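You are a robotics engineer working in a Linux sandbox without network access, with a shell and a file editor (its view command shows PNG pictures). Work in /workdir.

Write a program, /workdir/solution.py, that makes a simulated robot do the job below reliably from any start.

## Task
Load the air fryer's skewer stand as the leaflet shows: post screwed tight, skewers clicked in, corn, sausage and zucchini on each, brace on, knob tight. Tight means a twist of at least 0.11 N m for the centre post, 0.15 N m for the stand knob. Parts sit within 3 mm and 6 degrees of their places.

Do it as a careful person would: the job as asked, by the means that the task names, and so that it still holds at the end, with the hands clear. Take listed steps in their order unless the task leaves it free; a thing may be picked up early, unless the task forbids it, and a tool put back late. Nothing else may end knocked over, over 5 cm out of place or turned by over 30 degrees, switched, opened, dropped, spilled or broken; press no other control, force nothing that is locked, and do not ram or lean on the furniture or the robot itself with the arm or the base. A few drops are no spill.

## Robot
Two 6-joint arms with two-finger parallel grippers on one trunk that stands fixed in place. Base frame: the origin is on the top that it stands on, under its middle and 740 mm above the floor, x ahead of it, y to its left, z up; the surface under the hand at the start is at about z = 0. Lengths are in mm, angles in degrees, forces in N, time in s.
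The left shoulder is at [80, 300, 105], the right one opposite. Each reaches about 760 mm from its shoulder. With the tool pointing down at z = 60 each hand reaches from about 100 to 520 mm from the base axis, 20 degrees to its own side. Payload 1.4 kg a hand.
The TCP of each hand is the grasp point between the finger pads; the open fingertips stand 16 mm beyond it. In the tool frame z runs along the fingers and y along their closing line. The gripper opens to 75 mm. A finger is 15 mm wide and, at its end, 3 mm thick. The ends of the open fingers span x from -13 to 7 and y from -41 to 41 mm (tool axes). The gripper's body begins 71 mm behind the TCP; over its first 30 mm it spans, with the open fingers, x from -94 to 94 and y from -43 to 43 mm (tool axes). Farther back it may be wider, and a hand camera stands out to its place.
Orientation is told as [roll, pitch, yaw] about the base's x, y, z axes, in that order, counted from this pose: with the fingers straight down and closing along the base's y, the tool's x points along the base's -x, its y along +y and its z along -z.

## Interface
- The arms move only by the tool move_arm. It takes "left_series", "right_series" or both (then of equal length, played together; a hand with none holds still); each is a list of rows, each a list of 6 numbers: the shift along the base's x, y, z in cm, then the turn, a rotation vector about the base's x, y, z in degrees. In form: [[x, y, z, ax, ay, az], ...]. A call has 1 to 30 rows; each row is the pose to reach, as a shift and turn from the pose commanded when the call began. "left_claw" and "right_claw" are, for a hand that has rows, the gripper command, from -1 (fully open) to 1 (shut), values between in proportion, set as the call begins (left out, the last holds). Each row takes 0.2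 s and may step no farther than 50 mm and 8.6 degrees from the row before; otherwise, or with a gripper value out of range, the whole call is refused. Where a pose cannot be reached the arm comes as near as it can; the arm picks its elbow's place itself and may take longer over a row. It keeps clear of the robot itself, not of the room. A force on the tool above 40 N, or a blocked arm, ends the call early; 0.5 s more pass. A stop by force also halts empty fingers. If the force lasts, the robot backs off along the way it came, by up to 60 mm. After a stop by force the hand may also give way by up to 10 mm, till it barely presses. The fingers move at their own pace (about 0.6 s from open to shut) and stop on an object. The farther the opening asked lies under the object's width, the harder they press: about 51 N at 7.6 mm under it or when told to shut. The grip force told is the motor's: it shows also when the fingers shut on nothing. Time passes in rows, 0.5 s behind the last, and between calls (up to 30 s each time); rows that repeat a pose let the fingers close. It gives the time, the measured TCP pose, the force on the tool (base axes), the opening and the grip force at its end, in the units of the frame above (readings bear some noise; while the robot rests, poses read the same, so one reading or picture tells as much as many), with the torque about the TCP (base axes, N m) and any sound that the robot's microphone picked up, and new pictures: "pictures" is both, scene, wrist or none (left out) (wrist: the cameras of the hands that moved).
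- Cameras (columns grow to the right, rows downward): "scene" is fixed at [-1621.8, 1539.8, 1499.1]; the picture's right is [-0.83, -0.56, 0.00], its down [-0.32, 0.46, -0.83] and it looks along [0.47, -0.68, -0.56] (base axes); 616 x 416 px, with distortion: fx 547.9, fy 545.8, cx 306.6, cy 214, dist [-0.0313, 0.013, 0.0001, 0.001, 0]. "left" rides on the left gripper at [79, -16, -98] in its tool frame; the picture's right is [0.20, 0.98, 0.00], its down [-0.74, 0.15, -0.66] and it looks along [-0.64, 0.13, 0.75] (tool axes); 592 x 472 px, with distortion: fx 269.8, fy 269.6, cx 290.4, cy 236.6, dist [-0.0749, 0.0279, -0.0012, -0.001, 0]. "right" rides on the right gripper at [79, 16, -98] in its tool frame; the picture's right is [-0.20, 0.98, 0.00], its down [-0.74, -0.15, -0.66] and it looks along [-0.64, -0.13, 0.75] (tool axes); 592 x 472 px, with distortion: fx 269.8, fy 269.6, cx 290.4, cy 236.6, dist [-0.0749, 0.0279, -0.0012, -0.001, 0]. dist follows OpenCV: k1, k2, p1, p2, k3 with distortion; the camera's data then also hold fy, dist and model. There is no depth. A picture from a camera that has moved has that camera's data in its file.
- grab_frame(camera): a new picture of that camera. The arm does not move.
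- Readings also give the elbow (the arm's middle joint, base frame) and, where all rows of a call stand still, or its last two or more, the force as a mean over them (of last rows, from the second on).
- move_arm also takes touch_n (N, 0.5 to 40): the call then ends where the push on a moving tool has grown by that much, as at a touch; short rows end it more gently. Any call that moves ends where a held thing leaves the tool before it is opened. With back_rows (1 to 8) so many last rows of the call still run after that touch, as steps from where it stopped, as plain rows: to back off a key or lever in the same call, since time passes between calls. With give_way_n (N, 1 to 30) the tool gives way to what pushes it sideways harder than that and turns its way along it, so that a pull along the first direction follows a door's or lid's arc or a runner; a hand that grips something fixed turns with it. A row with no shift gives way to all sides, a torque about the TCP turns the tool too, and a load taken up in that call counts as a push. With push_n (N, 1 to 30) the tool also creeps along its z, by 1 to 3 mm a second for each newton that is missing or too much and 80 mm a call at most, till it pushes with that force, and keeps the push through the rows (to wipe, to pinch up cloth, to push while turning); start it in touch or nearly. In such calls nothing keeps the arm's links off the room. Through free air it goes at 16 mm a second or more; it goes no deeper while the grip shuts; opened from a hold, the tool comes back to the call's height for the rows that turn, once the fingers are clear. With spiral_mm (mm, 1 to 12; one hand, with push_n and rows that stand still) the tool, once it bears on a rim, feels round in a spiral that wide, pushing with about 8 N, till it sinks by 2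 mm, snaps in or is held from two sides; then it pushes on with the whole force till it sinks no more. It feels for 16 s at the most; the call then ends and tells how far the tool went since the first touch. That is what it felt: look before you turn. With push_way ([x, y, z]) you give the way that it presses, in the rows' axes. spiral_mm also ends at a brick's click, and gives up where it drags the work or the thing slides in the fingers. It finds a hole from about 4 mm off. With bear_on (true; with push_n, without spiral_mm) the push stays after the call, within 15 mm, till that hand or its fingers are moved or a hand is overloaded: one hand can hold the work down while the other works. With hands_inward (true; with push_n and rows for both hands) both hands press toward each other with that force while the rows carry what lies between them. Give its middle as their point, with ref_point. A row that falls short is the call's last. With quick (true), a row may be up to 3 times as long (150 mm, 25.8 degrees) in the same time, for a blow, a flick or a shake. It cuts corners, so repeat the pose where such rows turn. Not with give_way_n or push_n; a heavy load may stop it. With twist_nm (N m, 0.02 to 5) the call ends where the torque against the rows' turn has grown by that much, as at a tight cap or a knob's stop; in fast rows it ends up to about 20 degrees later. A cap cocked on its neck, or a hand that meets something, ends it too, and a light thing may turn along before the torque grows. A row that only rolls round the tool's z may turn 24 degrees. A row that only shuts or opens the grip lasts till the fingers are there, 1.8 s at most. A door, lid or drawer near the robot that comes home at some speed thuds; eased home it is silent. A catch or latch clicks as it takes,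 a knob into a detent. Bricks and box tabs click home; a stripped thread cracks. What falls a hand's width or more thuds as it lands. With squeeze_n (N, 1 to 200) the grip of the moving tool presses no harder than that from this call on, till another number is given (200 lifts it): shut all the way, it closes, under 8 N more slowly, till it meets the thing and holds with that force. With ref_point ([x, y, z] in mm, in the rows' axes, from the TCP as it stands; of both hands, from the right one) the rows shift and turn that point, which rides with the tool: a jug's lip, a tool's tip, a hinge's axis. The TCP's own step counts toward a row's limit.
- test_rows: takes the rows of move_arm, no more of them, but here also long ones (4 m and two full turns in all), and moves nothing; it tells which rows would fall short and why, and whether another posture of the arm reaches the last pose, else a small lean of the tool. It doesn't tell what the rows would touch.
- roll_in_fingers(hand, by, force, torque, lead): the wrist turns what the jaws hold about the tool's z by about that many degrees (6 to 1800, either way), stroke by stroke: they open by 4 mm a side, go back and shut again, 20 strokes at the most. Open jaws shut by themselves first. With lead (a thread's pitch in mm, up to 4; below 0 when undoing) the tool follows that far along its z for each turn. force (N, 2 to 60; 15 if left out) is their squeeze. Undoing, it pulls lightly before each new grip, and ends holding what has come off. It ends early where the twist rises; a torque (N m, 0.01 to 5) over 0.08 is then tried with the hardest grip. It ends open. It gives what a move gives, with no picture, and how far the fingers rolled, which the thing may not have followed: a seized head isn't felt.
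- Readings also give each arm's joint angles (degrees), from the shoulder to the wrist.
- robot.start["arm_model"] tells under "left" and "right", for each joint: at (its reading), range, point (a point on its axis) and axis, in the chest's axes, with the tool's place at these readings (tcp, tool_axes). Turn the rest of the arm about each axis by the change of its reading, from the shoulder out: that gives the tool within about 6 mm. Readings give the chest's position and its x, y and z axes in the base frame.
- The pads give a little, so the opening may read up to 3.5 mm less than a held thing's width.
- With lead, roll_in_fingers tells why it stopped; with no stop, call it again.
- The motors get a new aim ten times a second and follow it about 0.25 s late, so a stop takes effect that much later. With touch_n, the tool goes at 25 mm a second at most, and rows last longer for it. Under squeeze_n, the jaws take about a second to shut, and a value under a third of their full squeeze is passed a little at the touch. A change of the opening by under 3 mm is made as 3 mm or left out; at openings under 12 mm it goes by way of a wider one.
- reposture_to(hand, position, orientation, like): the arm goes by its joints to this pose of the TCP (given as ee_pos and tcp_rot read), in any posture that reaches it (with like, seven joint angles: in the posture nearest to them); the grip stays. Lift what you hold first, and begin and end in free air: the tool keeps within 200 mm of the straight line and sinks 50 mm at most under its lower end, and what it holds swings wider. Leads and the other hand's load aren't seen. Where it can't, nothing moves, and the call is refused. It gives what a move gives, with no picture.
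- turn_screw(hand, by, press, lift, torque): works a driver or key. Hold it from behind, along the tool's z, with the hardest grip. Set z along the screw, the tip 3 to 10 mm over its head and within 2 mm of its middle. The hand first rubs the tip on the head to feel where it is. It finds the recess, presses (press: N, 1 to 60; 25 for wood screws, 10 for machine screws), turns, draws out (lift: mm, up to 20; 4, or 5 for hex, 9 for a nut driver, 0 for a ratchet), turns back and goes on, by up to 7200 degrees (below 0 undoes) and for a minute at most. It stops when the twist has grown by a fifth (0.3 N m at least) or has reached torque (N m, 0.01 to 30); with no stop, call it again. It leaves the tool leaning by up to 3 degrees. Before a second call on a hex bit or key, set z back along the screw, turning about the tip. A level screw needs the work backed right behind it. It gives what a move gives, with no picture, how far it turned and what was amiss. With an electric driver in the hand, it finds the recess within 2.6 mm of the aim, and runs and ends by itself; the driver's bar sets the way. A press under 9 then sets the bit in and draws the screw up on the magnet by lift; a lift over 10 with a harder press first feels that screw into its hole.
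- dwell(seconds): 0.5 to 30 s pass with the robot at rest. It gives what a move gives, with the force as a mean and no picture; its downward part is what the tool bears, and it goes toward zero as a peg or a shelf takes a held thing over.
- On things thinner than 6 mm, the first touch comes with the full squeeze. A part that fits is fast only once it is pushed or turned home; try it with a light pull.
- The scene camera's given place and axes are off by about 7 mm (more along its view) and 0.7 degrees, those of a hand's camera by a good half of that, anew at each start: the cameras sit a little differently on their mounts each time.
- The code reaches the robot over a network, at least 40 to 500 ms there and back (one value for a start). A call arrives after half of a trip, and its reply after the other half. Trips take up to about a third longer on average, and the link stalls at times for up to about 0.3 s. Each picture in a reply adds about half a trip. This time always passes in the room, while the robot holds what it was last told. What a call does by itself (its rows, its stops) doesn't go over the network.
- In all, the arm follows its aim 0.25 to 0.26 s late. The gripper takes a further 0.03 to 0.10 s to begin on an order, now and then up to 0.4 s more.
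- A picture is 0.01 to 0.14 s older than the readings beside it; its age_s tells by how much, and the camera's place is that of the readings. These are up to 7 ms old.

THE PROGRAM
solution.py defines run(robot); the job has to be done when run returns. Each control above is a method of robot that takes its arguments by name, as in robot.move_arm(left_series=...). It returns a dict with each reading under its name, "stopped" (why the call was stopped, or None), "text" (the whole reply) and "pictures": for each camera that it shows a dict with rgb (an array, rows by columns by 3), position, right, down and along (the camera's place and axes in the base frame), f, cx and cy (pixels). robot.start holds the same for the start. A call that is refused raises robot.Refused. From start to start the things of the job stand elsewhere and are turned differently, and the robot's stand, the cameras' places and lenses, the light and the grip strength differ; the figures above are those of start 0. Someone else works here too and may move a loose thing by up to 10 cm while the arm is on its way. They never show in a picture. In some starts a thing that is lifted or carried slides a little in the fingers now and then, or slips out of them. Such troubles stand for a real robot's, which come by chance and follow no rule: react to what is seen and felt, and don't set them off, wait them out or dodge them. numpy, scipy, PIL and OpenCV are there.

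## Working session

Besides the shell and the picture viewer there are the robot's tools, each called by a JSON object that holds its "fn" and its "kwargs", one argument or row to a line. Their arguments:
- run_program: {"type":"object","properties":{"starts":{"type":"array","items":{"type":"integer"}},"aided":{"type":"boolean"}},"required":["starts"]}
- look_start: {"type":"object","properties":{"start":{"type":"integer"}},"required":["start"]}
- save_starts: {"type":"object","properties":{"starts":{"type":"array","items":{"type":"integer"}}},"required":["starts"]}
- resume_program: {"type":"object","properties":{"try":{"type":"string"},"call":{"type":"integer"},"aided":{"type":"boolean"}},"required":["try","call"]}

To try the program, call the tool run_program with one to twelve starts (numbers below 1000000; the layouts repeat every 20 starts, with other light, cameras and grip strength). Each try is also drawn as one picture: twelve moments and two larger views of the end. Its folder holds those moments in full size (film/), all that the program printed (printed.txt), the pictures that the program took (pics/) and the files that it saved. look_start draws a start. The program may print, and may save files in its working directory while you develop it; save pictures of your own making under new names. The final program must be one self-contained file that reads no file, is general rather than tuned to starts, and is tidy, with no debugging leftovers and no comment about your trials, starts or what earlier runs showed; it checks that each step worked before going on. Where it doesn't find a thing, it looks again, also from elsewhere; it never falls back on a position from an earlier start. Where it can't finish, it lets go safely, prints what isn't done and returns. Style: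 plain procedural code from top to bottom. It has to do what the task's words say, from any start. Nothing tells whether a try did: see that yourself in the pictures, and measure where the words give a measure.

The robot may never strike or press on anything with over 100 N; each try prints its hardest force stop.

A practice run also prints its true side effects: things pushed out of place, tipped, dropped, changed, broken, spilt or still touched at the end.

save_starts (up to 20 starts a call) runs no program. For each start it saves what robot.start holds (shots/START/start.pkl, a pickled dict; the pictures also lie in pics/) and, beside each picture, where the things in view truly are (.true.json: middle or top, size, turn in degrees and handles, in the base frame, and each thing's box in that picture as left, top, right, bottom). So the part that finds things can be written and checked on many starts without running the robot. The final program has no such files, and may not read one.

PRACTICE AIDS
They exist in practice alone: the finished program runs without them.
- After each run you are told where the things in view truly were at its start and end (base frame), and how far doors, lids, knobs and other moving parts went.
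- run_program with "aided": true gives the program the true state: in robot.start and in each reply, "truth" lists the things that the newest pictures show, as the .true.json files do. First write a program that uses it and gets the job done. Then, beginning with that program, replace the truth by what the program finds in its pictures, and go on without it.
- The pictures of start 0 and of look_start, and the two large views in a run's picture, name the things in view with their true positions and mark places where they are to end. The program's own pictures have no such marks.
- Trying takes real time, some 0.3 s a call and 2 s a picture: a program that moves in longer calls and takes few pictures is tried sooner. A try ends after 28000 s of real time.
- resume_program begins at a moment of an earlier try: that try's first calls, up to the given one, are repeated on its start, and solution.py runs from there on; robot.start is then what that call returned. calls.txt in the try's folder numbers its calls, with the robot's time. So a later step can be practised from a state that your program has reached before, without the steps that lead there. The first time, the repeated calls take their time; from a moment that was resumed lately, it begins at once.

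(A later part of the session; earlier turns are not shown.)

```bash
cd /workdir; cat src/10_base* src/15_shapes* src/20_move*
```

```text
"""Loads the air fryer's skewer stand: post, skewers, corn, sausage, zucchini, brace, knob.

Lengths are in mm, angles in degrees, forces in N. A pose is a 4 x 4 matrix. A thing's own frame
has its origin in the middle of its underside and z along its axis.
"""
from contextlib import suppress
from functools import lru_cache
from itertools import count as counter, product
from types import SimpleNamespace as Record

import cv2
import numpy as np
from numpy.linalg import inv as inverse
from scipy.ndimage import binary_fill_holes, grey_dilation
from scipy.optimize import least_squares
from scipy.spatial import ConvexHull
from scipy.spatial.transform import Rotation

UP = np.array([0.0, 0.0, 1.0])
TOOL_DOWN = np.diag([-1.0, 1.0, -1.0])
JOINTS = [0, 1, 3, 4, 5, 6]
JOINT_FRICTION = np.array([0.27, 0.62, 0.52, 0.40, 0.38, 0.42])
JOINT_STIFFNESS = np.array([80.0, 80.0, 80.0, 10.0, 10.0, 10.0])
WIGGLE = JOINT_FRICTION * [1, 1, -1, 1, 1, 1]
LEAST_BEND = 6.0
FULL_OPENING = 75.0
NUMBERS = counter()

job = Record()


class Setback(Exception):
    """A step did not work out."""


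def expect(condition, trouble):
    if not condition:
        raise Setback(trouble)


# ---------------------------------------------------------------- poses

def turn(vector):
    return cv2.Rodrigues(np.radians(np.array(vector, float)))[0]


def turn_of(axes):
    return Rotation.from_matrix(axes).as_rotvec(degrees=True)


def frame(place=(0, 0, 0), axes=np.eye(3)):
    pose = np.eye(4)
    pose[:3, :3], pose[:3, 3] = axes, place
    return pose


def carry(pose, points):
    return np.asarray(points, float) @ pose[:3, :3].T + pose[:3, 3]


def shifted(pose, shift):
    return frame(pose[:3, 3] + shift, pose[:3, :3])


def stepped(pose, step):
    """The pose shifted and turned by six numbers given in its own axes."""
    return pose @ frame(step[:3], turn(step[3:]))


def step_between(start, end):
    change = inverse(start) @ end
    return np.r_[change[:3, 3], turn_of(change[:3, :3])]


def unit(vector):
    return vector / np.maximum(np.linalg.norm(vector, axis=-1, keepdims=True), 1e-9)


def cross(a, b):
    return np.array([a[1] * b[2] - a[2] * b[1], a[2] * b[0] - a[0] * b[2], a[0] * b[1] - a[1] * b[0]])


def angle_about(axis, start, end):
    return np.degrees(np.arctan2(axis @ cross(start, end), start @ end - (axis @ start) * (axis @ end)))


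def lean(pose):
    return np.degrees(np.arccos(np.clip(pose[2, 2], -1, 1)))


def heading_of(pose):
    return np.degrees(np.arctan2(pose[1, 0] - pose[0, 1], pose[0, 0] + pose[1, 1]))


def ring(count):
    angles = np.arange(count) * 2 * np.pi / count
    return np.c_[np.cos(angles), np.sin(angles), np.zeros(count)]


def tool_axes(heading, tilt):
    """Fingers pointing down, tilted forward by tilt towards the heading."""
    return turn([0, 0, heading]) @ turn([0, -tilt, 0]) @ TOOL_DOWN


# ---------------------------------------------------------------- arm kinematics

def make_arm(side):
    start = job.robot.start
    model = start["arm_model"][side]
    chest = np.array(start["chest position"])
    arm = Record(side=side, sign=1 if side == "left" else -1)
    arm.held, arm.grip, arm.source, arm.direct, arm.sway = None, None, None, True, 0.0
    arm.offset, arm.base, arm.sightings = np.zeros(6), frame(), []
    arm.at = np.array(model["at"])[JOINTS]
    arm.limits = np.array(model["range"])[JOINTS]
    arm.axes = unit(np.array(model["axis"])[JOINTS])
    arm.points = np.array(model["point"])[JOINTS] + chest
    arm.limits[2, 0] = arm.at[2] - angle_about(arm.axes[1], *np.diff(arm.points[1:4], axis=0)) + LEAST_BEND
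    arm.home = frame(model["tcp"] + chest, Rotation.from_matrix(np.transpose(model["tool_axes"])).as_matrix())
    arm.wrist = arm.points[5] + arm.axes[5] * (arm.axes[5] @ (arm.points[4] - arm.points[5]))
    arm.command = read_pose(arm)
    picture = start["pictures"][side]
    camera_axes = Rotation.from_matrix(np.transpose([picture[k] for k in ("right", "down", "along")]))
    arm.mount = inverse(read_pose(arm)) @ frame(picture["position"], camera_axes.as_matrix())
    return arm


def links(arm, angles):
    """How each link has moved from the model's posture."""
    moved, chain = np.eye(4), []
    for axis, point, change in zip(arm.axes, arm.points, angles - arm.at):
        rotation = turn(axis * change)
        moved = moved @ frame(point - rotation @ point, rotation)
        chain.append(moved)
    return chain


def forward(arm, angles):
    return links(arm, angles)[-1] @ arm.home


def true_pose(arm, angles):
    """Where the tool truly is at some joint readings, going by the calibration."""
    return arm.base @ forward(arm, angles + arm.offset)


def joint_angles(arm, pose):
    """The elbow-up joint angles for a tool pose; beyond the arm's length, the elbow is straight."""
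    axes, points = arm.axes, arm.points
    moved = pose @ inverse(arm.home)
    wrist = carry(moved, arm.wrist)
    swing = angle_about(axes[0], arm.wrist - points[0], wrist - points[0])
    back = turn(-swing * axes[0])
    wrist, rotation = back @ (wrist - points[0]) + points[0], back @ moved[:3, :3]
    pitch = angle_about(axes[1], cross(axes[1], axes[5]), cross(axes[1], rotation @ axes[5]))
    rotation = turn(-pitch * axes[1]) @ rotation
    bend = angle_about(axes[4], axes[5], rotation @ axes[5])
    roll = angle_about(axes[5], axes[4], turn(-bend * axes[4]) @ rotation @ axes[4])
    span = wrist + turn(pitch * axes[1]) @ (points[3] - arm.wrist) - points[1]
    upper, fore = points[2] - points[1], points[3] - points[2]
    cosine = (span @ span - upper @ upper - fore @ fore) / (2 * np.sqrt((upper @ upper) * (fore @ fore)))
    elbow = np.degrees(np.arccos(np.clip(cosine, -1, 1))) - angle_about(axes[1], upper, fore)
    shoulder = angle_about(axes[1], upper + turn(elbow * axes[1]) @ fore, span)
    return arm.at + [swing, shoulder, elbow, (pitch - shoulder - elbow + 180) % 360 - 180, bend, roll]


def joint_room(arm, angles):
    return min((angles - arm.limits[:, 0]).min(), (arm.limits[:, 1] - angles).min())


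def solve(arm, pose, room=3.0):
    """The joint readings that truly bring the tool to a pose, or None if out of reach."""
    angles = joint_angles(arm, inverse(arm.base) @ pose)
    if min(joint_room(arm, angles - arm.offset), angles[2] - arm.limits[2, 0]) < room:
        return None
    return angles - arm.offset


def posture_for(arm, pose):
    angles = solve(arm, pose, 0.5)
    expect(angles is not None, f"the {arm.side} arm cannot reach that far")
    return angles


def read_pose(arm):
    rotation = Rotation.from_euler("xyz", job.reply[arm.side + "_tcp_rot"], degrees=True)
    return frame(job.reply[arm.side + "_ee_pos"], rotation.as_matrix() @ TOOL_DOWN)


def read_angles(arm):
    return joint_angles(arm, read_pose(arm))


def tool_pose(arm):
    return true_pose(arm, read_angles(arm))


def other_arm(arm):
    return job.right if arm is job.left else job.left


def bearing(arm, place):
    return np.degrees(np.arctan2(*(place - arm.points[0])[1::-1]))


def opening(arm):
    return job.reply[arm.side + "_gripper_width"]


def deflection(arm, angles, force, point):
    """How far the soft joints must be commanded ahead for the tool to exert a force at a point."""
    chain = [arm.base @ link for link in links(arm, angles + arm.offset)]
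    torques = [(link[:3, :3] @ axis) @ cross(point - carry(link, origin), force) / 1000
               for link, axis, origin in zip(chain, arm.axes, arm.points)]
    return np.degrees(torques / JOINT_STIFFNESS)


# ---------------------------------------------------------------- shapes of the things

ANY, BRIGHT, BLUE = 0, 1, 2
TINTS = np.array([[0.0, 0.0, 0.0], [0.6, 0.6, 0.52], [-0.68, -0.04, 0.73]])
DISH_FLOOR, SOCKET_TOP = 6.0, 18.0
SPOKES = 52.0 * ring(3)
FOOD_HEIGHT = 18.0
FOODS = ("corn", "sausage", "zucchini")


def circle(x, y, radius, z, tint=ANY):
    """An edge as rows of point, tangent and tint: the colour that grows to its right (or fades, if negative)."""
    outward = ring(int(10 + 1.3 * radius))
    return np.c_[outward * radius + [x, y, z], np.cross(UP, outward), np.full(len(outward), tint)]


def line(start, end, tint=ANY, spacing=3.0):
    start, end = np.array(start, float), np.array(end, float)
    count = max(2, int(np.linalg.norm(end - start) / spacing))
    points = np.linspace(start, end, count + 2)[1:-1]
    return np.c_[points, np.tile(unit(end - start), (count, 1)), np.full(count, tint)]


def skin(x, y, radius, low, high):
    """Points on the wall and the ends of an upright cylinder."""
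    wall = ring(int(4 + radius)) * radius
    layers = [wall + [x, y, z] for z in np.linspace(low, high, 2 + int((high - low) / 6))]
    return np.vstack(layers + [wall[::2] * 0.5 + [x, y, z] for z in (low, high)])


def make_shape(drums, edges=(), solids=(), cloud=None, slabs=()):
    """Drums (x, y, radius, low, high, bevel) show their rims and sides; solids only stand in the way."""
    cores = [(x, y, radius - bevel, low + bevel, high - bevel) for x, y, radius, low, high, bevel in drums]
    rims = [circle(x, y, radius, z) for x, y, radius, low, high in cores for z in (low, high) if radius > 2.5]
    cloud = np.vstack([skin(*solid[:5]) for solid in [*drums, *solids]]) if cloud is None else cloud
    return Record(drums=drums, edges=np.vstack(rims + list(edges)), solids=cores + list(solids), cloud=cloud,
                  slabs=slabs, height=cloud[:, 2].max(), radius=np.hypot(cloud[:, 0], cloud[:, 1]).max())


def dish_shape():
    sockets = np.vstack([SPOKES, [0, 0, 0]])
    edges = [circle(0, 0, 90, 15.5, -BLUE)] + [circle(x, y, 11.1, SOCKET_TOP, -BRIGHT) for x, y, _ in sockets]
    solids = [(x, y, 11, 0, SOCKET_TOP) for x, y, _ in sockets]
    rim = [ring(94) * 89 + z * UP for z in (8, 15.5)]
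    floor = ([0, 0, DISH_FLOOR / 2], [62, 62, DISH_FLOOR / 2])
    return make_shape([], edges, solids, np.vstack([skin(*solid) for solid in solids] + rim), [floor])


def brace_shape():
    drums = [(0, 0, 13, 0, 12, 0.3)] + [(x, y, 9, 0, 5, 0.3) for x, y, _ in SPOKES]
    edges = [circle(0, 0, 3.5, 12)] + [circle(x, y, 3, 5) for x, y, _ in SPOKES]
    for outward in ring(3):
        for side in (-1, 1):
            edges.append(line(*[outward * r + side * 5.5 * cross(UP, outward) + 3 * UP for r in (13, 44)]))
    return make_shape(drums, edges, [(x, y, 5, 0, 3) for r in (18, 28, 38) for x, y, _ in ring(3) * r])


def food_shape(radius):
    return make_shape([(0, 0, radius, 0, FOOD_HEIGHT, 0.7)], [circle(0, 0, 3.5, FOOD_HEIGHT)])


def leaflet_shape():
    corners = np.array([[0, 210, 0], [0, -210, 0], [96, -210, 265], [96, 210, 265]], float)
    edges = [line(a, b, -BRIGHT, 10) for a, b in zip(corners, np.roll(corners, -1, 0))]
    rows = [*np.linspace(corners[:2], corners[:1:-1], 20), corners[:2] + [192, 0, 0]]
    return make_shape([], edges, cloud=np.vstack([np.linspace(a, b, 29) for a, b in rows]))


def board_shape(*slabs):
    """Level boards, each as its middle and half its size; the lower one is brighter than the table."""
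    edges, cloud = [], []
    for k, (middle, half) in enumerate(slabs):
        corners = middle + np.array([[1, -1, 1], [1, 1, 1], [-1, 1, 1], [-1, -1, 1]]) * half
        for a, b in zip(corners, np.roll(corners, -1, 0)):
            inset = unit(b - a) * (1 if k else 14)
            edges.append(line(a + inset, b - inset, ANY if k else -BRIGHT, 6))
            cloud.append(line(a, b, spacing=5)[:, :3])
    return make_shape([], edges, cloud=np.vstack(cloud), slabs=slabs)


def finger_shape():
    """The outline of the open fingers as the hand's own camera sees it."""
    corners = np.array([[7.09, 21.96, -51.22], [7.34, 6.44, -14.61], [7, 1.89, 12.5], [7, -0.89, 11.64],
                        [-4.31, -0.8, 12.12], [-23.74, -0.33, -10], [-60.25, 2.4, -50]]) + [0, FULL_OPENING / 2, 0]
    sides = [corners, corners[::-1] * [1, -1, 1]]
    return make_shape([], [line(a, b, BRIGHT, 2.5) for side in sides for a, b in zip(side, side[1:])], cloud=corners)


SHAPES = {
    "dish": dish_shape(),
    "post": make_shape([(0, 0, 3, 0, 10, 0), (0, 0, 8, 10, 13, 0.3), (0, 0, 5, 13, 62, 0),
                        (0, 0, 11, 62, 82, 0.3), (0, 0, 3, 82, 106, 0)]),
    "skewer": make_shape([(0, 0, 9, 10, 22, 0.7), (0, 0, 1.8, 22, 90, 0)],
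                         solids=[(0, 0, 3, 0, 10), (0, 0, 1, 90, 96)]),
    "corn": food_shape(22),
    "sausage": food_shape(17),
    "zucchini": food_shape(20),
    "brace": brace_shape(),
    "knob": make_shape([(0, 0, 15, 0, 18, 0.7)]),
    "leaflet": leaflet_shape(),
    "vegetable board": board_shape(([0, 0, 5], [110, 115, 5])),
    "skewer board": board_shape(([0, 0, 5], [95, 100, 5]), ([50, 0, 16.5], [15, 85, 6.5])),
    "unseen": make_shape([], [circle(0, 0, 1, 0)], cloud=np.zeros((1, 3)),
                         slabs=[([0, 0, 0], [900, 900, 135]), ([1350, 0, 0], [900, 900, 900])]),
    "fingers": finger_shape(),
}


def make_thing(kind, pose, manner="standing"):
    return Record(number=next(NUMBERS), kind=kind, pose=pose, manner=manner, mounted=False, score=0.0)


def cloud_of(things):
    return np.vstack([carry(thing.pose, SHAPES[thing.kind].cloud) for thing in things] + [np.zeros((0, 3))])


FINGER_FRONT = np.array([[6.0, 3.0, 15.5], [6.0, 8.5, -10.0], [6.0, 25.0, -50.0], [6.0, 25.0, -69.0]])
FINGER_BACK = np.array([[-7.0, 0.0, 16.0], [-24.5, 0.0, -10.0], [-50.0, 0.0, -50.0], [-94.0, 0.0, -69.0]])


def box(xs, ys, zs):
    return np.array([[x, y, z] for x in xs for y in ys for z in zs], float)


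def convex(corners):
    hull = ConvexHull(corners)
    corners = hull.points[hull.vertices]
    middle = (corners.min(0) + corners.max(0)) / 2
    return Record(corners=corners, faces=np.unique(hull.equations.round(4), axis=0), middle=middle,
                  radius=np.linalg.norm(corners - middle, axis=1).max())


@lru_cache(maxsize=None)
def gripper_solids(width):
    """The fingers and the gripper's front as convex solids in the tool frame."""
    pieces = [[[x, side * (width / 2 + y), front[2]]
               for front, back in zip(FINGER_FRONT[k:k + 2], FINGER_BACK[k:k + 2])
               for x in (front[0], back[0]) for y in (0, front[1])] for side in (-1, 1) for k in range(3)]
    return [convex(corners) for corners in pieces + [box((-94, 7), (-50, 50), (-63, -102))]]


def hand_solids(arm, width):
    """The whole hand with its camera."""
    return gripper_solids(round(width)) + [convex(box((-84, -10), (-34, 34), (-102, -215))),
                                           convex(carry(arm.mount, box((-24, 24), (-24, 24), (-28, 2))))]


def held_solids(kind, grip):
    """A thing at the pose grip in the tool frame, with room for it to slide down a little."""
    return [convex(carry(grip, np.vstack([ring(8) * radius + [x, y, z] for z in (low - 12, high)])))
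            for x, y, radius, low, high in SHAPES[kind].solids]
# ---------------------------------------------------------------- moving

def call(control, **arguments):
    try:
        job.reply = getattr(job.robot, control)(**arguments)
    except job.robot.Refused as refusal:
        raise Setback(f"{control} was refused: {refusal}") from refusal
    job.heard += str(job.reply.get("heard", ""))
    return job.reply


def series(arm, postures):
    """The rows for some postures, with turns that run on past half a turn."""
    rows = [np.zeros(6)]
    for angles in postures:
        pose = forward(arm, angles)
        vector = turn_of(pose[:3, :3] @ arm.command[:3, :3].T)
        if np.linalg.norm(vector - rows[-1][3:]) > 180:
            vector -= 360 * unit(vector)
        rows.append(np.r_[(pose[:3, 3] - arm.command[:3, 3]) / 10, vector])
    return {arm.side + "_series": np.array(rows[1:]).tolist()}


def move(arm, postures, **options):
    """Commands up to 30 postures. False if the robot stopped on the way."""
    reply = call("move_arm", **series(arm, postures), **options)
    stopped = reply["stopped"] or "out of reach" in reply["text"]
    arm.command = read_pose(arm) if stopped else forward(arm, postures[-1])
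    expect("left the tool" not in reply["text"], "it slipped out of the fingers")
    return not stopped


def play(arm, postures, **options):
    """Commands any series of postures, with more in between where they lie far apart."""
    postures = [step for a, b in zip([commanded(arm), *postures], postures) for step in sweep(arm, a, b, 45, 8.2)]
    return all(move(arm, postures[first:first + 30], **options) for first in range(0, len(postures), 30))


def allowed(arm, postures, trouble="fall short"):
    """Whether the robot would let the arm through these postures without that trouble."""
    rows = series(arm, postures[:-10][::len(postures) // 20 + 1] + postures[-10:])
    try:
        return trouble not in job.robot.test_rows(**rows)["text"]
    except job.robot.Refused:
        return False


def commanded(arm):
    return joint_angles(arm, arm.command)


def sweep(arm, start, end, pace=40.0, angle=7.5):
    """Postures from one to another, no more than a pace and an angle apart at the tool."""
    count = 1
    while True:
        postures = [start + (end - start) * k / count for k in range(count + 1)]
        poses = [forward(arm, angles) for angles in postures]
        steps = np.array([step_between(a, b) for a, b in zip(poses, poses[1:])])
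        excess = max(np.linalg.norm(steps[:, :3], axis=1).max() / pace,
                     np.linalg.norm(steps[:, 3:], axis=1).max() / angle)
        if excess <= 1:
            return postures[1:]
        count = max(count + 1, int(count * excess))


def wiggled(postures, first=2.0, last=2.0):
    """Adds a small to-and-fro to each joint, which keeps its friction from sticking."""
    sizes = np.linspace(first, last, len(postures))
    return [angles + WIGGLE * size * (-1) ** k for k, (angles, size) in enumerate(zip(postures, sizes))]


def fading(angles, count=12):
    return wiggled([angles] * count, 2.5, 0.9) + [angles]


def trust_reading(arm, share=0.7):
    """After settling in free air, the reading tells where the command truly lies."""
    arm.command = stepped(arm.command, share * step_between(arm.command, read_pose(arm)))


def set_opening(arm, width, squeeze=200):
    move(arm, [commanded(arm)] * 3, squeeze_n=squeeze, **{arm.side + "_claw": 1 - 2 * width / FULL_OPENING})


def straight(arm, start, end, pace):
    """Postures that take the tool along a straight line between two poses, or None."""
    step = step_between(start, end)
    count = int(max(np.linalg.norm(step[:3]) / pace, np.linalg.norm(step[3:]) / min(pace, 5))) + 1
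    postures = [solve(arm, stepped(start, step * k / count), 0.5) for k in range(1, count + 1)]
    return None if any(angles is None for angles in postures) else postures


def settle(arm, pose, within=0.6):
    """Brings the tool precisely to a nearby pose in free air."""
    goal = posture_for(arm, pose)
    for _ in range(3):
        play(arm, sweep(arm, commanded(arm), goal, 10) + fading(goal))
        trust_reading(arm)
        if np.linalg.norm(tool_pose(arm)[:3, 3] - pose[:3, 3]) < within:
            break


# ---------------------------------------------------------------- keeping clear of things

def surroundings(arm, without=()):
    """Everything that the hand must not touch: points on the things, and the boards as slabs."""
    other = other_arm(arm)
    other_hand = np.vstack([(solid.corners + solid.corners[:, None]).reshape(-1, 3) / 2
                            for solid in hand_solids(other, opening(other))])
    things = [thing for thing in job.things if thing not in without and thing is not arm.held]
    slabs = [(inverse(thing.pose @ frame(middle)), half) for thing in things for middle, half in SHAPES[thing.kind].slabs]
    return Record(points=np.vstack([cloud_of(things), job.fixed, carry(tool_pose(other), other_hand)]), slabs=slabs)


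def clearance(tool, solids, room, ease=1.0):
    """How near the hand comes to anything; gaps to the table and the boards count ease times. 60 is far."""
    corners = carry(tool, np.vstack([solid.corners for solid in solids]))
    gaps = [corners[:, 2].min()] + [(np.abs(carry(back, corners)) - half).max(1).min() for back, half in room.slabs]
    gap = min(60.0, ease * min(gaps))
    local = carry(inverse(tool), room.points)
    local = local[(local ** 2).sum(1) < 300 ** 2]
    for solid in solids:
        near = local[((local - solid.middle) ** 2).sum(1) < (solid.radius + gap) ** 2]
        if len(near):
            gap = min(gap, (near @ solid.faces[:, :3].T + solid.faces[:, 3]).max(1).min())
    return gap


def raised(arm, angles, height):
    """A posture with the tool that much higher, tilted forward if it has to be."""
    pose = shifted(true_pose(arm, angles), height * UP)
    level = turn(arm.axes[0] * angles[0]) @ arm.axes[1]
    for tilt in range(0, 45, 5):
        higher = solve(arm, frame(pose[:3, 3], turn(-tilt * level) @ pose[:3, :3]))
        if higher is not None:
            return higher
    return angles


def route(arm, start, goal, margin):
    """Postures that lead from one to the other with room to spare, or None."""
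    solids, around = hand_solids(arm, opening(arm)), surroundings(arm)
    if arm.held:
        solids += held_solids(arm.held.kind, arm.grip)

    def room(angles):
        return clearance(true_pose(arm, angles), solids, around)

    def leg(first, last, least):
        fine, postures, share = [first] + sweep(arm, first, last, 8), [], 0
        for angles in fine[1:]:
            gap = room(angles)
            if gap < least:
                return None
            share += 8 / np.clip(gap, 8, 32)
            if share >= 1:
                postures.append(angles)
                share = 0
        return postures + [last] * 2

    if room(goal) < margin:
        return None
    tight = min(margin, room(start) - 1.5)
    detours = [[]] + [[raised(arm, start, up), raised(arm, goal, down)]
                      for up, down in ((30, 30), (30, 70), (70, 30), (70, 70), (120, 70), (70, 120), (130, 130))]
    detours += [[raised(arm, start, 30), raised(arm, (start + goal) / 2 + job.random.normal(0, 1, 6) * [15, 20, 20, 0, 0, 0], 60),
                 raised(arm, goal, 30)] for _ in range(25)]
    for stops in detours:
        stops, postures = [start] + stops + [goal], [start]
        for k, (first, last) in enumerate(zip(stops, stops[1:])):
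            part = leg(first, last, margin if k else tight) if joint_room(arm, last) > 0 else None
            if part is None:
                break
            for angles in part:
                postures += sweep(arm, postures[-1], angles)
        else:
            return postures[1:]
    return None


def travel(arm, goal, margin=12, onward=()):
    """Moves the arm to a posture around whatever is in the way, if it can go onward from there."""
    if goal is None or onward is None:
        return False
    postures = route(arm, commanded(arm), goal, margin)
    return postures is not None and allowed(arm, [*postures, *onward]) and play(arm, postures)


def park(arm):
    """Draws the hand back to its own side, high over the table."""
    goal = np.array([-35.0, -25, 95, 80, 90, 0])
    if np.abs(commanded(arm) - goal).max() > 1:
        expect(any(travel(arm, goal, margin) for margin in (20, 8, 2)), f"the {arm.side} hand cannot draw back")
    if arm.held is None and opening(arm) < FULL_OPENING - 3:
        set_opening(arm, FULL_OPENING)


def rise(arm, height):
    """Takes the hand straight up by that much, or as far as it gets."""
    here = tool_pose(arm)
    for height in np.arange(height, 0, -8.0):
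        postures = straight(arm, here, shifted(here, height * UP), 5)
        if postures is not None:
            play(arm, postures)
            break
```

```bash
cd /workdir; cat src/30_see* src/40_cal*
```

```text
# ---------------------------------------------------------------- pictures

def take_view(arm):
    picture = job.robot.grab_frame(camera=arm.side)["pictures"][arm.side]
    return make_view(arm, picture, read_angles(arm), opening(arm))


def make_view(arm, picture, angles, width):
    view = Record(arm=arm, lens=picture, angles=angles, width=width, maps={})
    view.colour = cv2.GaussianBlur(picture["rgb"].astype(np.float32), (0, 0), 0.8)
    view.noise = float(np.median(np.linalg.norm(np.diff(view.colour, axis=1), axis=2)))
    place_view(view)
    return view


def place_view(view):
    view.tool = true_pose(view.arm, view.angles)
    view.pose = view.tool @ view.arm.mount
    view.hand = gripper_solids(view.width)
    view.beyond = []


def project(view, points):
    return through_lens(view.lens, (points - view.pose[:3, 3]) @ view.pose[:3, :3])


def through_lens(lens, local):
    depth = np.maximum(local[..., 2], 1.0)
    x, y = local[..., 0] / depth, local[..., 1] / depth
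    k1, k2, p1, p2 = lens["dist"][:4]
    square = np.minimum(x * x + y * y, 4.0)
    radial = 1 + k1 * square + k2 * square ** 2
    return np.stack([lens["f"] * (x * radial + 2 * p1 * x * y + p2 * (square + 2 * x * x)) + lens["cx"],
                     lens["fy"] * (y * radial + 2 * p2 * x * y + p1 * (square + 2 * y * y)) + lens["cy"]], -1)


def sample(image, pixels):
    pixels = np.asarray(pixels, np.float32)
    return cv2.remap(image, pixels[..., 0], pixels[..., 1], cv2.INTER_LINEAR, borderMode=cv2.BORDER_REPLICATE)


def in_picture(view, pixels, border=3):
    height, width = view.colour.shape[:2]
    return ((pixels > border) & (pixels < [width - 1 - border, height - 1 - border])).all(-1)


def hand_mask(view):
    if "hand" not in view.maps:
        mask = np.zeros(view.colour.shape[:2], np.uint8)
        for solid in view.hand:
            pixels = project(view, carry(view.tool, solid.corners))
            cv2.fillConvexPoly(mask, cv2.convexHull(np.round(pixels).astype(np.int32)), 1)
        view.maps["hand"] = cv2.dilate(mask, np.ones((9, 9), np.uint8)).astype(np.float32)
    return view.maps["hand"]


def behind_hand(eye, points, tool, solids, margin=1.2):
    """Which points a hand hides from an eye, or from each of many."""
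    eye = carry(inverse(tool), eye)[..., None, :]
    rays = carry(inverse(tool), points) - eye
    hidden = np.zeros(rays.shape[:-1], bool)
    for solid in solids:
        height = eye @ solid.faces[:, :3].T + solid.faces[:, 3] - margin
        slope = rays @ solid.faces[:, :3].T
        meet = -height / np.where(np.abs(slope) < 1e-9, 1e-9, slope)
        hidden |= np.where(slope < 0, meet, 0).max(-1) < np.where(slope >= 0, meet, 1).min(-1).clip(max=1)
    return hidden


def behind_thing(eye, points, thing, margin=-0.25):
    """Which points one of the thing's cylinders hides from an eye, or from each of many."""
    eye = carry(inverse(thing.pose), eye)[..., None, :]
    rays = carry(inverse(thing.pose), points) - eye
    climb = np.where(np.abs(rays[..., 2]) < 1e-6, 1e-6, rays[..., 2])
    hidden = np.zeros(climb.shape, bool)
    for x, y, radius, low, high in SHAPES[thing.kind].solids:
        ends = np.sort([(z - eye[..., 2]) / climb for z in (low - margin, high + margin)], axis=0).clip(0, 1)
        start, level = eye[..., :2] - (x, y), rays[..., :2]
        nearest = np.clip(-(level * start).sum(-1) / ((level ** 2).sum(-1) + 1e-9), *ends)
        distance = np.linalg.norm(start + level * nearest[..., None], axis=-1)
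        hidden |= (ends[1] > ends[0]) & (distance < radius + margin)
    return hidden


def top_view(view, image, centre, half, height, scale=1.0):
    """The picture redrawn as seen from straight above a level plane; x runs along the columns."""
    steps = np.arange(-half, half + 1e-6, scale)
    x, y = np.meshgrid(centre[0] + steps, centre[1] + steps)
    points = np.stack([x, y, np.full_like(x, height)], -1)
    pixels = project(view, points)
    return sample(image, pixels), in_picture(view, pixels) & (sample(hand_mask(view), pixels) < 0.5), points


# ---------------------------------------------------------------- fitting outlines to pictures

def outline(view, things, others=()):
    """The edges of some things that the camera can see, as rows of point, tangent and tint."""
    parts = []
    for thing in things:
        shape = SHAPES[thing.kind]
        eye = carry(inverse(thing.pose), view.pose[:3, 3])
        edges = [shape.edges]
        for x, y, radius, low, high, bevel in shape.drums:
            distance = np.hypot(eye[0] - x, eye[1] - y)
            for side in (-1, 1) if distance > 1.5 * radius and high - low > 6 else ():
                angle = np.arctan2(eye[1] - y, eye[0] - x) + side * np.arccos(radius / distance)
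                ends = [[x + radius * np.cos(angle), y + radius * np.sin(angle), z] for z in (low + bevel, high - bevel)]
                edges.append(line(*ends, spacing=2.5))
        edges = np.vstack(edges)
        parts.append(np.c_[carry(thing.pose, edges[:, :3]), edges[:, 3:6] @ thing.pose[:3, :3].T, edges[:, 6]])
    edges = np.vstack(parts)
    ahead = (edges[:, :3] - view.pose[:3, 3]) @ view.pose[:3, 2] > 30
    edges = edges[ahead & in_picture(view, project(view, edges[:, :3]))]
    for thing in [*things, *others]:
        edges = edges[~behind_thing(view.pose[:3, 3], edges[:, :3], thing)]
    for tool, solids in [(view.tool, view.hand), *view.beyond]:
        edges = edges[~behind_hand(view.pose[:3, 3], edges[:, :3], tool, solids)]
    return edges


def edge_normals(view, edges):
    pixels = project(view, edges[:, :3])
    along = unit(project(view, edges[:, :3] + 0.05 * edges[:, 3:6]) - pixels)
    return pixels, np.c_[-along[:, 1], along[:, 0]]


def slope_maps(view, blur):
    """For each tint, the way the picture changes at each pixel, as a vector of up to 127 steps."""
    if blur not in view.maps:
        slope = sum(part * cv2.Sobel(view.colour, cv2.CV_32F, *order, scale=1 / 8)
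                    for part, order in ((1, (1, 0)), (1j, (0, 1))))
        slope /= np.sqrt((np.abs(slope) ** 2).sum(2) + 6 * view.noise ** 2)[..., None]
        maps = [(slope ** 2).sum(2)] + [slope @ tint for tint in TINTS[1:]]
        maps = [cv2.GaussianBlur(np.dstack([part.real, part.imag]), (0, 0), blur) for part in maps]
        view.maps[blur] = np.round(np.clip(maps, -1, 1) * 127).astype(np.int8)
    return view.maps[blur]


def tally(view, things, shifts, blur, others):
    """How many points of the things' outline lie on a picture's edges at each of many shifts, and of how many."""
    edges = outline(view, things, others)
    if not len(edges):
        return np.zeros(len(shifts)), 0
    tints = edges[:, 6].astype(int)
    normals = edge_normals(view, edges)[1] @ [1, -1j]
    normals = np.where(tints == ANY, normals ** 2, normals * np.sign(tints))
    maps = slope_maps(view, blur)
    pixels = np.round(project(view, (edges[:, :3] + shifts[:, None]).astype(np.float32))).astype(int)
    columns, rows = pixels[..., 0].clip(0, maps.shape[2] - 1), pixels[..., 1].clip(0, maps.shape[1] - 1)
    slopes = maps[np.abs(tints), rows, columns].reshape(len(shifts), -1)
    return slopes @ np.c_[normals.real, -normals.imag].ravel().astype(np.float32) / 127, len(edges)


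def match(views, things, shifts, blur=1.0, others=()):
    """How well the things' outline follows the pictures' edges at each of many shifts."""
    totals, counts = zip(*[tally(view, things, shifts, blur, others) for view in views])
    return sum(totals) / (sum(counts) + 25)


def grid(*reaches, step):
    """All shifts within a reach along each axis."""
    axes = [np.arange(-int(reach / step), int(reach / step) + 1) * step for reach in reaches]
    return np.stack(np.meshgrid(*axes), -1).reshape(-1, 3)


def move_things(things, motion):
    for thing in things:
        thing.pose = motion @ thing.pose


def search(views, things, shifts, turns=((0, 0, 0),), blur=1.0, others=(), pivot=None):
    """Moves the things by the shift and the turn that match the pictures best; gives that match."""
    pivot, best = things[0].pose if pivot is None else pivot, (-np.inf, None)
    for vector in turns:
        motion = stepped(pivot, [0, 0, 0, *vector]) @ inverse(pivot)
        scores = match(views, [make_thing(thing.kind, motion @ thing.pose) for thing in things], shifts, blur, others)
        if scores.max() > best[0]:
            best = scores.max(), shifted(motion, shifts[scores.argmax()])
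    move_things(things, best[1])
    return best[0]


def slide(views, thing, reach, step, others):
    """Shifts a thing over the table to its best match, allowing each picture to be a little off; gives that match."""
    shifts, slips = grid(reach, reach, 0, step=step), grid(4, 4, 0, step=step)
    total, count = 0, 25
    for view in views:
        scores, edges = tally(view, [thing], shifts, 0.5 + step / 2, others)
        scores, strain = [values.reshape(int(np.sqrt(len(values))), -1) for values in (scores, (slips ** 2).sum(1))]
        total, count = total + grey_dilation(scores, structure=-0.006 * edges * strain), count + edges
    thing.pose = shifted(thing.pose, shifts[total.argmax()])
    return total.max() / count


def find_edges(view, pixels, normals, tints, reach):
    """The clearest colour step on each normal within reach: its offset and its strength."""
    offsets = np.arange(-reach - 1.5, reach + 1.6, 0.5)
    across = pixels[:, None] + offsets[None, :, None] * normals[:, None]
    colours = sum(sample(view.colour, across + k * normals[:, None, ::-1] * [1, -1]) for k in (-1.2, 0, 1.2)) / 3
    change = (colours[:, 3:-1] - colours[:, 1:-3] + 0.5 * (colours[:, 4:] - colours[:, :-4])) / 2
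    contrasts = TINTS[np.abs(tints)] * np.sign(tints)[:, None]
    strength = np.where((tints == ANY)[:, None], np.linalg.norm(change, axis=2),
                        np.einsum("ntc,nc->nt", change, contrasts))
    offsets = offsets[3:-3]
    before, middle, after = strength[:, :-2], strength[:, 1:-1], strength[:, 2:]
    peaks = np.where((middle >= before) & (middle >= after), middle, 0)
    best = np.argmax(np.sqrt(peaks.clip(0)) * (1 - 0.5 * (offsets / (reach + 0.5)) ** 2), axis=1)
    rows = np.arange(len(best))
    a, b, c = before[rows, best], middle[rows, best], after[rows, best]
    return offsets[best] + 0.25 * np.clip((a - c) / np.minimum(a - 2 * b + c, -1e-6), -2, 2), peaks[rows, best]


def fit(views, things, spread, pivot=None, reaches=(4, 3, 2, 2), others=()):
    """Moves the things as one body onto the pictures' edges; gives the share of the outline found.

    The spread tells how far they may lie off along and about the pivot's axes.
    """
    pivot = things[0].pose if pivot is None else pivot
    step, share = np.zeros(6), 0.0
    for reach in reaches:
        here = stepped(pivot, step)
        nudges = [stepped(pivot, step + 0.01 * change) @ inverse(here) for change in np.eye(6)]
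        rows = [np.zeros((0, 8))]
        for view in views:
            edges = outline(view, things, others)
            if len(edges):
                pixels, normals = edge_normals(view, edges)
                offsets, strength = find_edges(view, pixels, normals, edges[:, 6].astype(int), reach)
                slopes = [((project(view, carry(nudge, edges[:, :3])) - pixels) * normals).sum(1) / 0.01
                          for nudge in nudges]
                rows.append(np.c_[np.transpose(slopes), offsets, (strength / view.noise - 1).clip(0, 3) / 3])
        rows = np.vstack(rows)
        slopes, offsets, trust = rows[:, :6], rows[:, 6], rows[:, 7]
        change, prior = np.zeros(6), 1 / np.square(spread)
        for scale in (reach, reach / 2, reach / 4, reach / 4):
            weights = trust / (1 + ((offsets - slopes @ change) / scale) ** 2) / max(1, reach / 2) ** 2
            change = np.linalg.solve(slopes.T @ (slopes * weights[:, None]) + np.diag(prior),
                                     slopes.T @ (weights * offsets) - prior * step)
        step = step + change
        move_things(things, stepped(pivot, step) @ inverse(here))
        share = ((np.abs(offsets - slopes @ change) < 1) & (trust > 0.3)).sum() / (len(rows) + 10)
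    return share


# ---------------------------------------------------------------- places to look from

def sample_outlooks(arm):
    """Notes many postures from which the camera looks down on the table, and the camera's poses."""
    postures = job.random.uniform([-50, -45, 35, 5, 40, -112], [70, 50, 125, 85, 140, 112], (8000, 6))
    cameras = np.array([true_pose(arm, angles) @ arm.mount for angles in postures])
    downward = (cameras[:, 2, 2] < -0.35) & (cameras[:, 2, 3] > 130)
    arm.postures, arm.cameras = postures[downward], cameras[downward]


def sharpness(arm, points, steepness=2):
    """How well each outlook shows each point: about its pixels per mm, or zero if hidden."""
    view = make_view(arm, job.robot.start["pictures"][arm.side], arm.at, FULL_OPENING)
    rays = (points - arm.cameras[:, None, :3, 3]).astype(np.float32)
    local = rays @ arm.cameras[:, :3, :3].astype(np.float32)
    pixels, distance = through_lens(view.lens, local), np.linalg.norm(rays, axis=2)
    seen = in_picture(view, pixels, 12) & (sample(hand_mask(view), pixels) < 0.5) & (local[..., 2] > 0.6 * distance)
    return seen * view.lens["f"] / np.maximum(distance, 180) * np.abs(rays[..., 2] / distance) ** steepness


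def go_to_best(arm, scores, margin=20):
    """Takes the arm to the best-scoring outlook that it can get to; gives its index."""
    for index in np.argsort(-scores)[:400]:
        if travel(arm, arm.postures[index], margin):
            return index
    raise Setback(f"the {arm.side} hand finds no place to look from")


def scan(arm, points, count):
    """Yields pictures that together show all the points well."""
    sharp, need = sharpness(arm, points).clip(max=1.0), np.ones(len(points))
    for _ in range(count):
        index = go_to_best(arm, sharp @ need * job.random.uniform(0.85, 1, len(sharp)))
        need *= 1 - 0.8 * sharp[index]
        sharp[np.linalg.norm(arm.cameras[:, :3, 3] - arm.cameras[index, :3, 3], axis=1) < 60] = 0
        yield take_view(arm)


# ---------------------------------------------------------------- finding the dish, calibrating the arms

def blueness(view):
    red, blue = view.colour[..., 0], view.colour[..., 2]
    return np.clip(((blue - red) / (blue + red + 20) - 0.05) / 0.15, -1, 1)


def spot_dish(view, centre, half):
    """The place of the blue disc within half of a centre, or None."""
    top, seen, points = top_view(view, blueness(view), centre, half + 100, 15, 2.0)
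    distance = np.hypot(*np.meshgrid(*[np.arange(-100, 101, 2.0)] * 2))
    pattern = ((distance > 66) & (distance < 90)) * 1.0 - ((distance > 90) & (distance < 100)) * 2.0
    scores = cv2.matchTemplate((top * seen).astype(np.float32), pattern.astype(np.float32), cv2.TM_CCORR)
    row, column = np.unravel_index(scores.argmax(), scores.shape)
    return points[row + 50, column + 50] * [1, 1, 0] if scores.max() > 0.3 * np.abs(pattern).sum() else None


def sight_dish(view, centre, half):
    """The dish's pose as one picture alone tells it, or None."""
    place = spot_dish(view, centre, half)
    if place is None:
        return None
    dish, loose = make_thing("dish", frame(place)), [20, 20, 20, 5, 5, 10]
    search([view], [dish], grid(6, 6, 18, step=3), grid(0, 0, 60, step=4), 2.0)
    share = fit([view], [dish], loose, reaches=(10, 8, 5, 3, 2, 2))
    return dish.pose if share > 0.6 else None


def calibrate_camera(arm, views):
    """Finds where the camera sits on the hand from the fingers, which all pictures show alike."""
    picture = dict(views[0].lens, rgb=np.mean([view.lens["rgb"] for view in views], axis=0))
    view = make_view(arm, picture, views[0].angles, FULL_OPENING)
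    view.hand = []
    fingers = make_thing("fingers", view.tool)
    search([view], [fingers], grid(8, 7, 13, step=1.0) @ view.pose[:3, :3].T)
    if fit([view], [fingers], [3, 3, 4, 0.25, 0.25, 0.25], view.pose) > 0.5:
        arm.mount = inverse(fingers.pose) @ view.pose


def calibrate_joints(arm):
    """Finds the joints' offsets and the base's tilt that make all sightings of the dish agree.

    A sighting is the joint readings with the dish's pose in the camera's frame. Gives the dish's
    pose and the number of sightings that fit.
    """
    foot = frame(arm.points[0])

    def misfit(unknown):
        arm.offset = np.r_[0, unknown[:5]]
        arm.base = stepped(foot, [0, 0, *unknown[5:8], 0]) @ inverse(foot)
        dish = frame([*unknown[8:10], 0], turn([0, 0, unknown[10]]))
        steps = np.array([step_between(dish, true_pose(arm, angles) @ arm.mount @ seen) for angles, seen in arm.sightings])
        steps[:, 5] = (steps[:, 5] + 60) % 120 - 60
        return np.r_[(steps / spreads).ravel(), unknown[:8] / [2, 2, 3, 3, 3, 2, 1, 1]]

    spreads = [[0.2 + np.linalg.norm(seen[:3, 3]) / 500] * 3 + [0.2] * 3 for _, seen in arm.sightings]
    last = true_pose(arm, arm.sightings[-1][0]) @ arm.mount @ arm.sightings[-1][1]
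    unknown = np.r_[arm.offset[1:], 0, 0, 0, last[:2, 3], heading_of(last)]
    for loss in ("soft_l1", "cauchy"):
        unknown = least_squares(misfit, unknown, loss=loss, f_scale=2.0).x
    misfits = np.abs(misfit(unknown)[:-8]).reshape(-1, 6).max(1)
    return frame([*unknown[8:10], 0], turn([0, 0, unknown[10]])), (misfits < 5).sum()


def calibrate(arm):
    """Looks at the dish from very different postures to learn how the arm's readings are off."""
    middle = np.array([300.0, 0, 0])
    sample_outlooks(arm)
    for view in scan(arm, middle + grid(120, 160, 0, step=40), 6):
        dish = sight_dish(view, middle, 260)
        if dish is not None:
            break
    expect(dish is not None, "the dish is not to be seen")
    views, arm.sightings = [view], [(view.angles, inverse(view.pose) @ dish)]
    while len(views) < 16:
        sharp = sharpness(arm, dish[:3, 3] + np.vstack([ring(12) * 100, SPOKES]))
        novelty = np.min([np.linalg.norm((arm.postures - view.angles) / [30, 25, 25, 20, 35, 80], axis=1)
                          for view in views], axis=0)
        go_to_best(arm, novelty * sharp.mean(1) * (sharp > 0).mean(1) ** 4)
        views.append(take_view(arm))
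        seen = sight_dish(views[-1], dish[:3, 3], 150)
        if seen is not None:
            dish = frame(seen[:3, 3] * [1, 1, 0])
            arm.sightings.append((views[-1].angles, inverse(views[-1].pose) @ seen))
        if len(arm.sightings) >= 5:
            calibrate_camera(arm, views)
            dish, fitting = calibrate_joints(arm)
            if fitting >= 5:
                sample_outlooks(arm)
                return dish
    raise Setback(f"the {arm.side} arm could not be calibrated")


def refine_calibration(arm):
    """Adds sightings from close above the dish, where the hand will work."""
    middle = job.dish.pose[:3, 3]
    for aside, tilt, height in ((-75, 5, 60), (-35, 20, 90), (0, 10, 50), (35, 5, 90), (75, 20, 70)):
        for extra in (0, 10, 20, 30):
            axes = tool_axes(bearing(arm, middle) + aside, tilt + extra)
            goal = solve(arm, frame(middle + height * UP - axes[:, 2] * [70, 70, 0] + axes[:, 0] * [15, 15, 0], axes))
            if goal is not None and travel(arm, goal, 15):
                view = take_view(arm)
                seen = sight_dish(view, middle, 120)
                if seen is not None:
                    expect(np.linalg.norm(seen[:2, 3] - middle[:2]) < 12, "the dish has been moved")
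                    arm.sightings.append((view.angles, inverse(view.pose) @ seen))
                break
    return calibrate_joints(arm)[0]


def align_arms(dishes):
    """Shifts and swings both arms' bases so that they see the dish in one place; gives that pose."""
    def motions(unknown):
        return [stepped(frame(arm.points[0]), [x, y, 0, 0, 0, swing]) @ frame(-arm.points[0])
                for arm, (x, y, swing) in zip(job.arms, unknown.reshape(2, 3))]

    def misfit(unknown):
        step = step_between(*[motion @ dish for motion, dish in zip(motions(unknown), dishes)])
        return np.r_[5 * step[:2], (step[5] + 60) % 120 - 60, unknown / ([6, 6, 2.5] * 2)]

    corrections = motions(least_squares(misfit, np.zeros(6)).x)
    for arm, motion in zip(job.arms, corrections):
        arm.base = motion @ arm.base
    return corrections[1] @ dishes[1]
```

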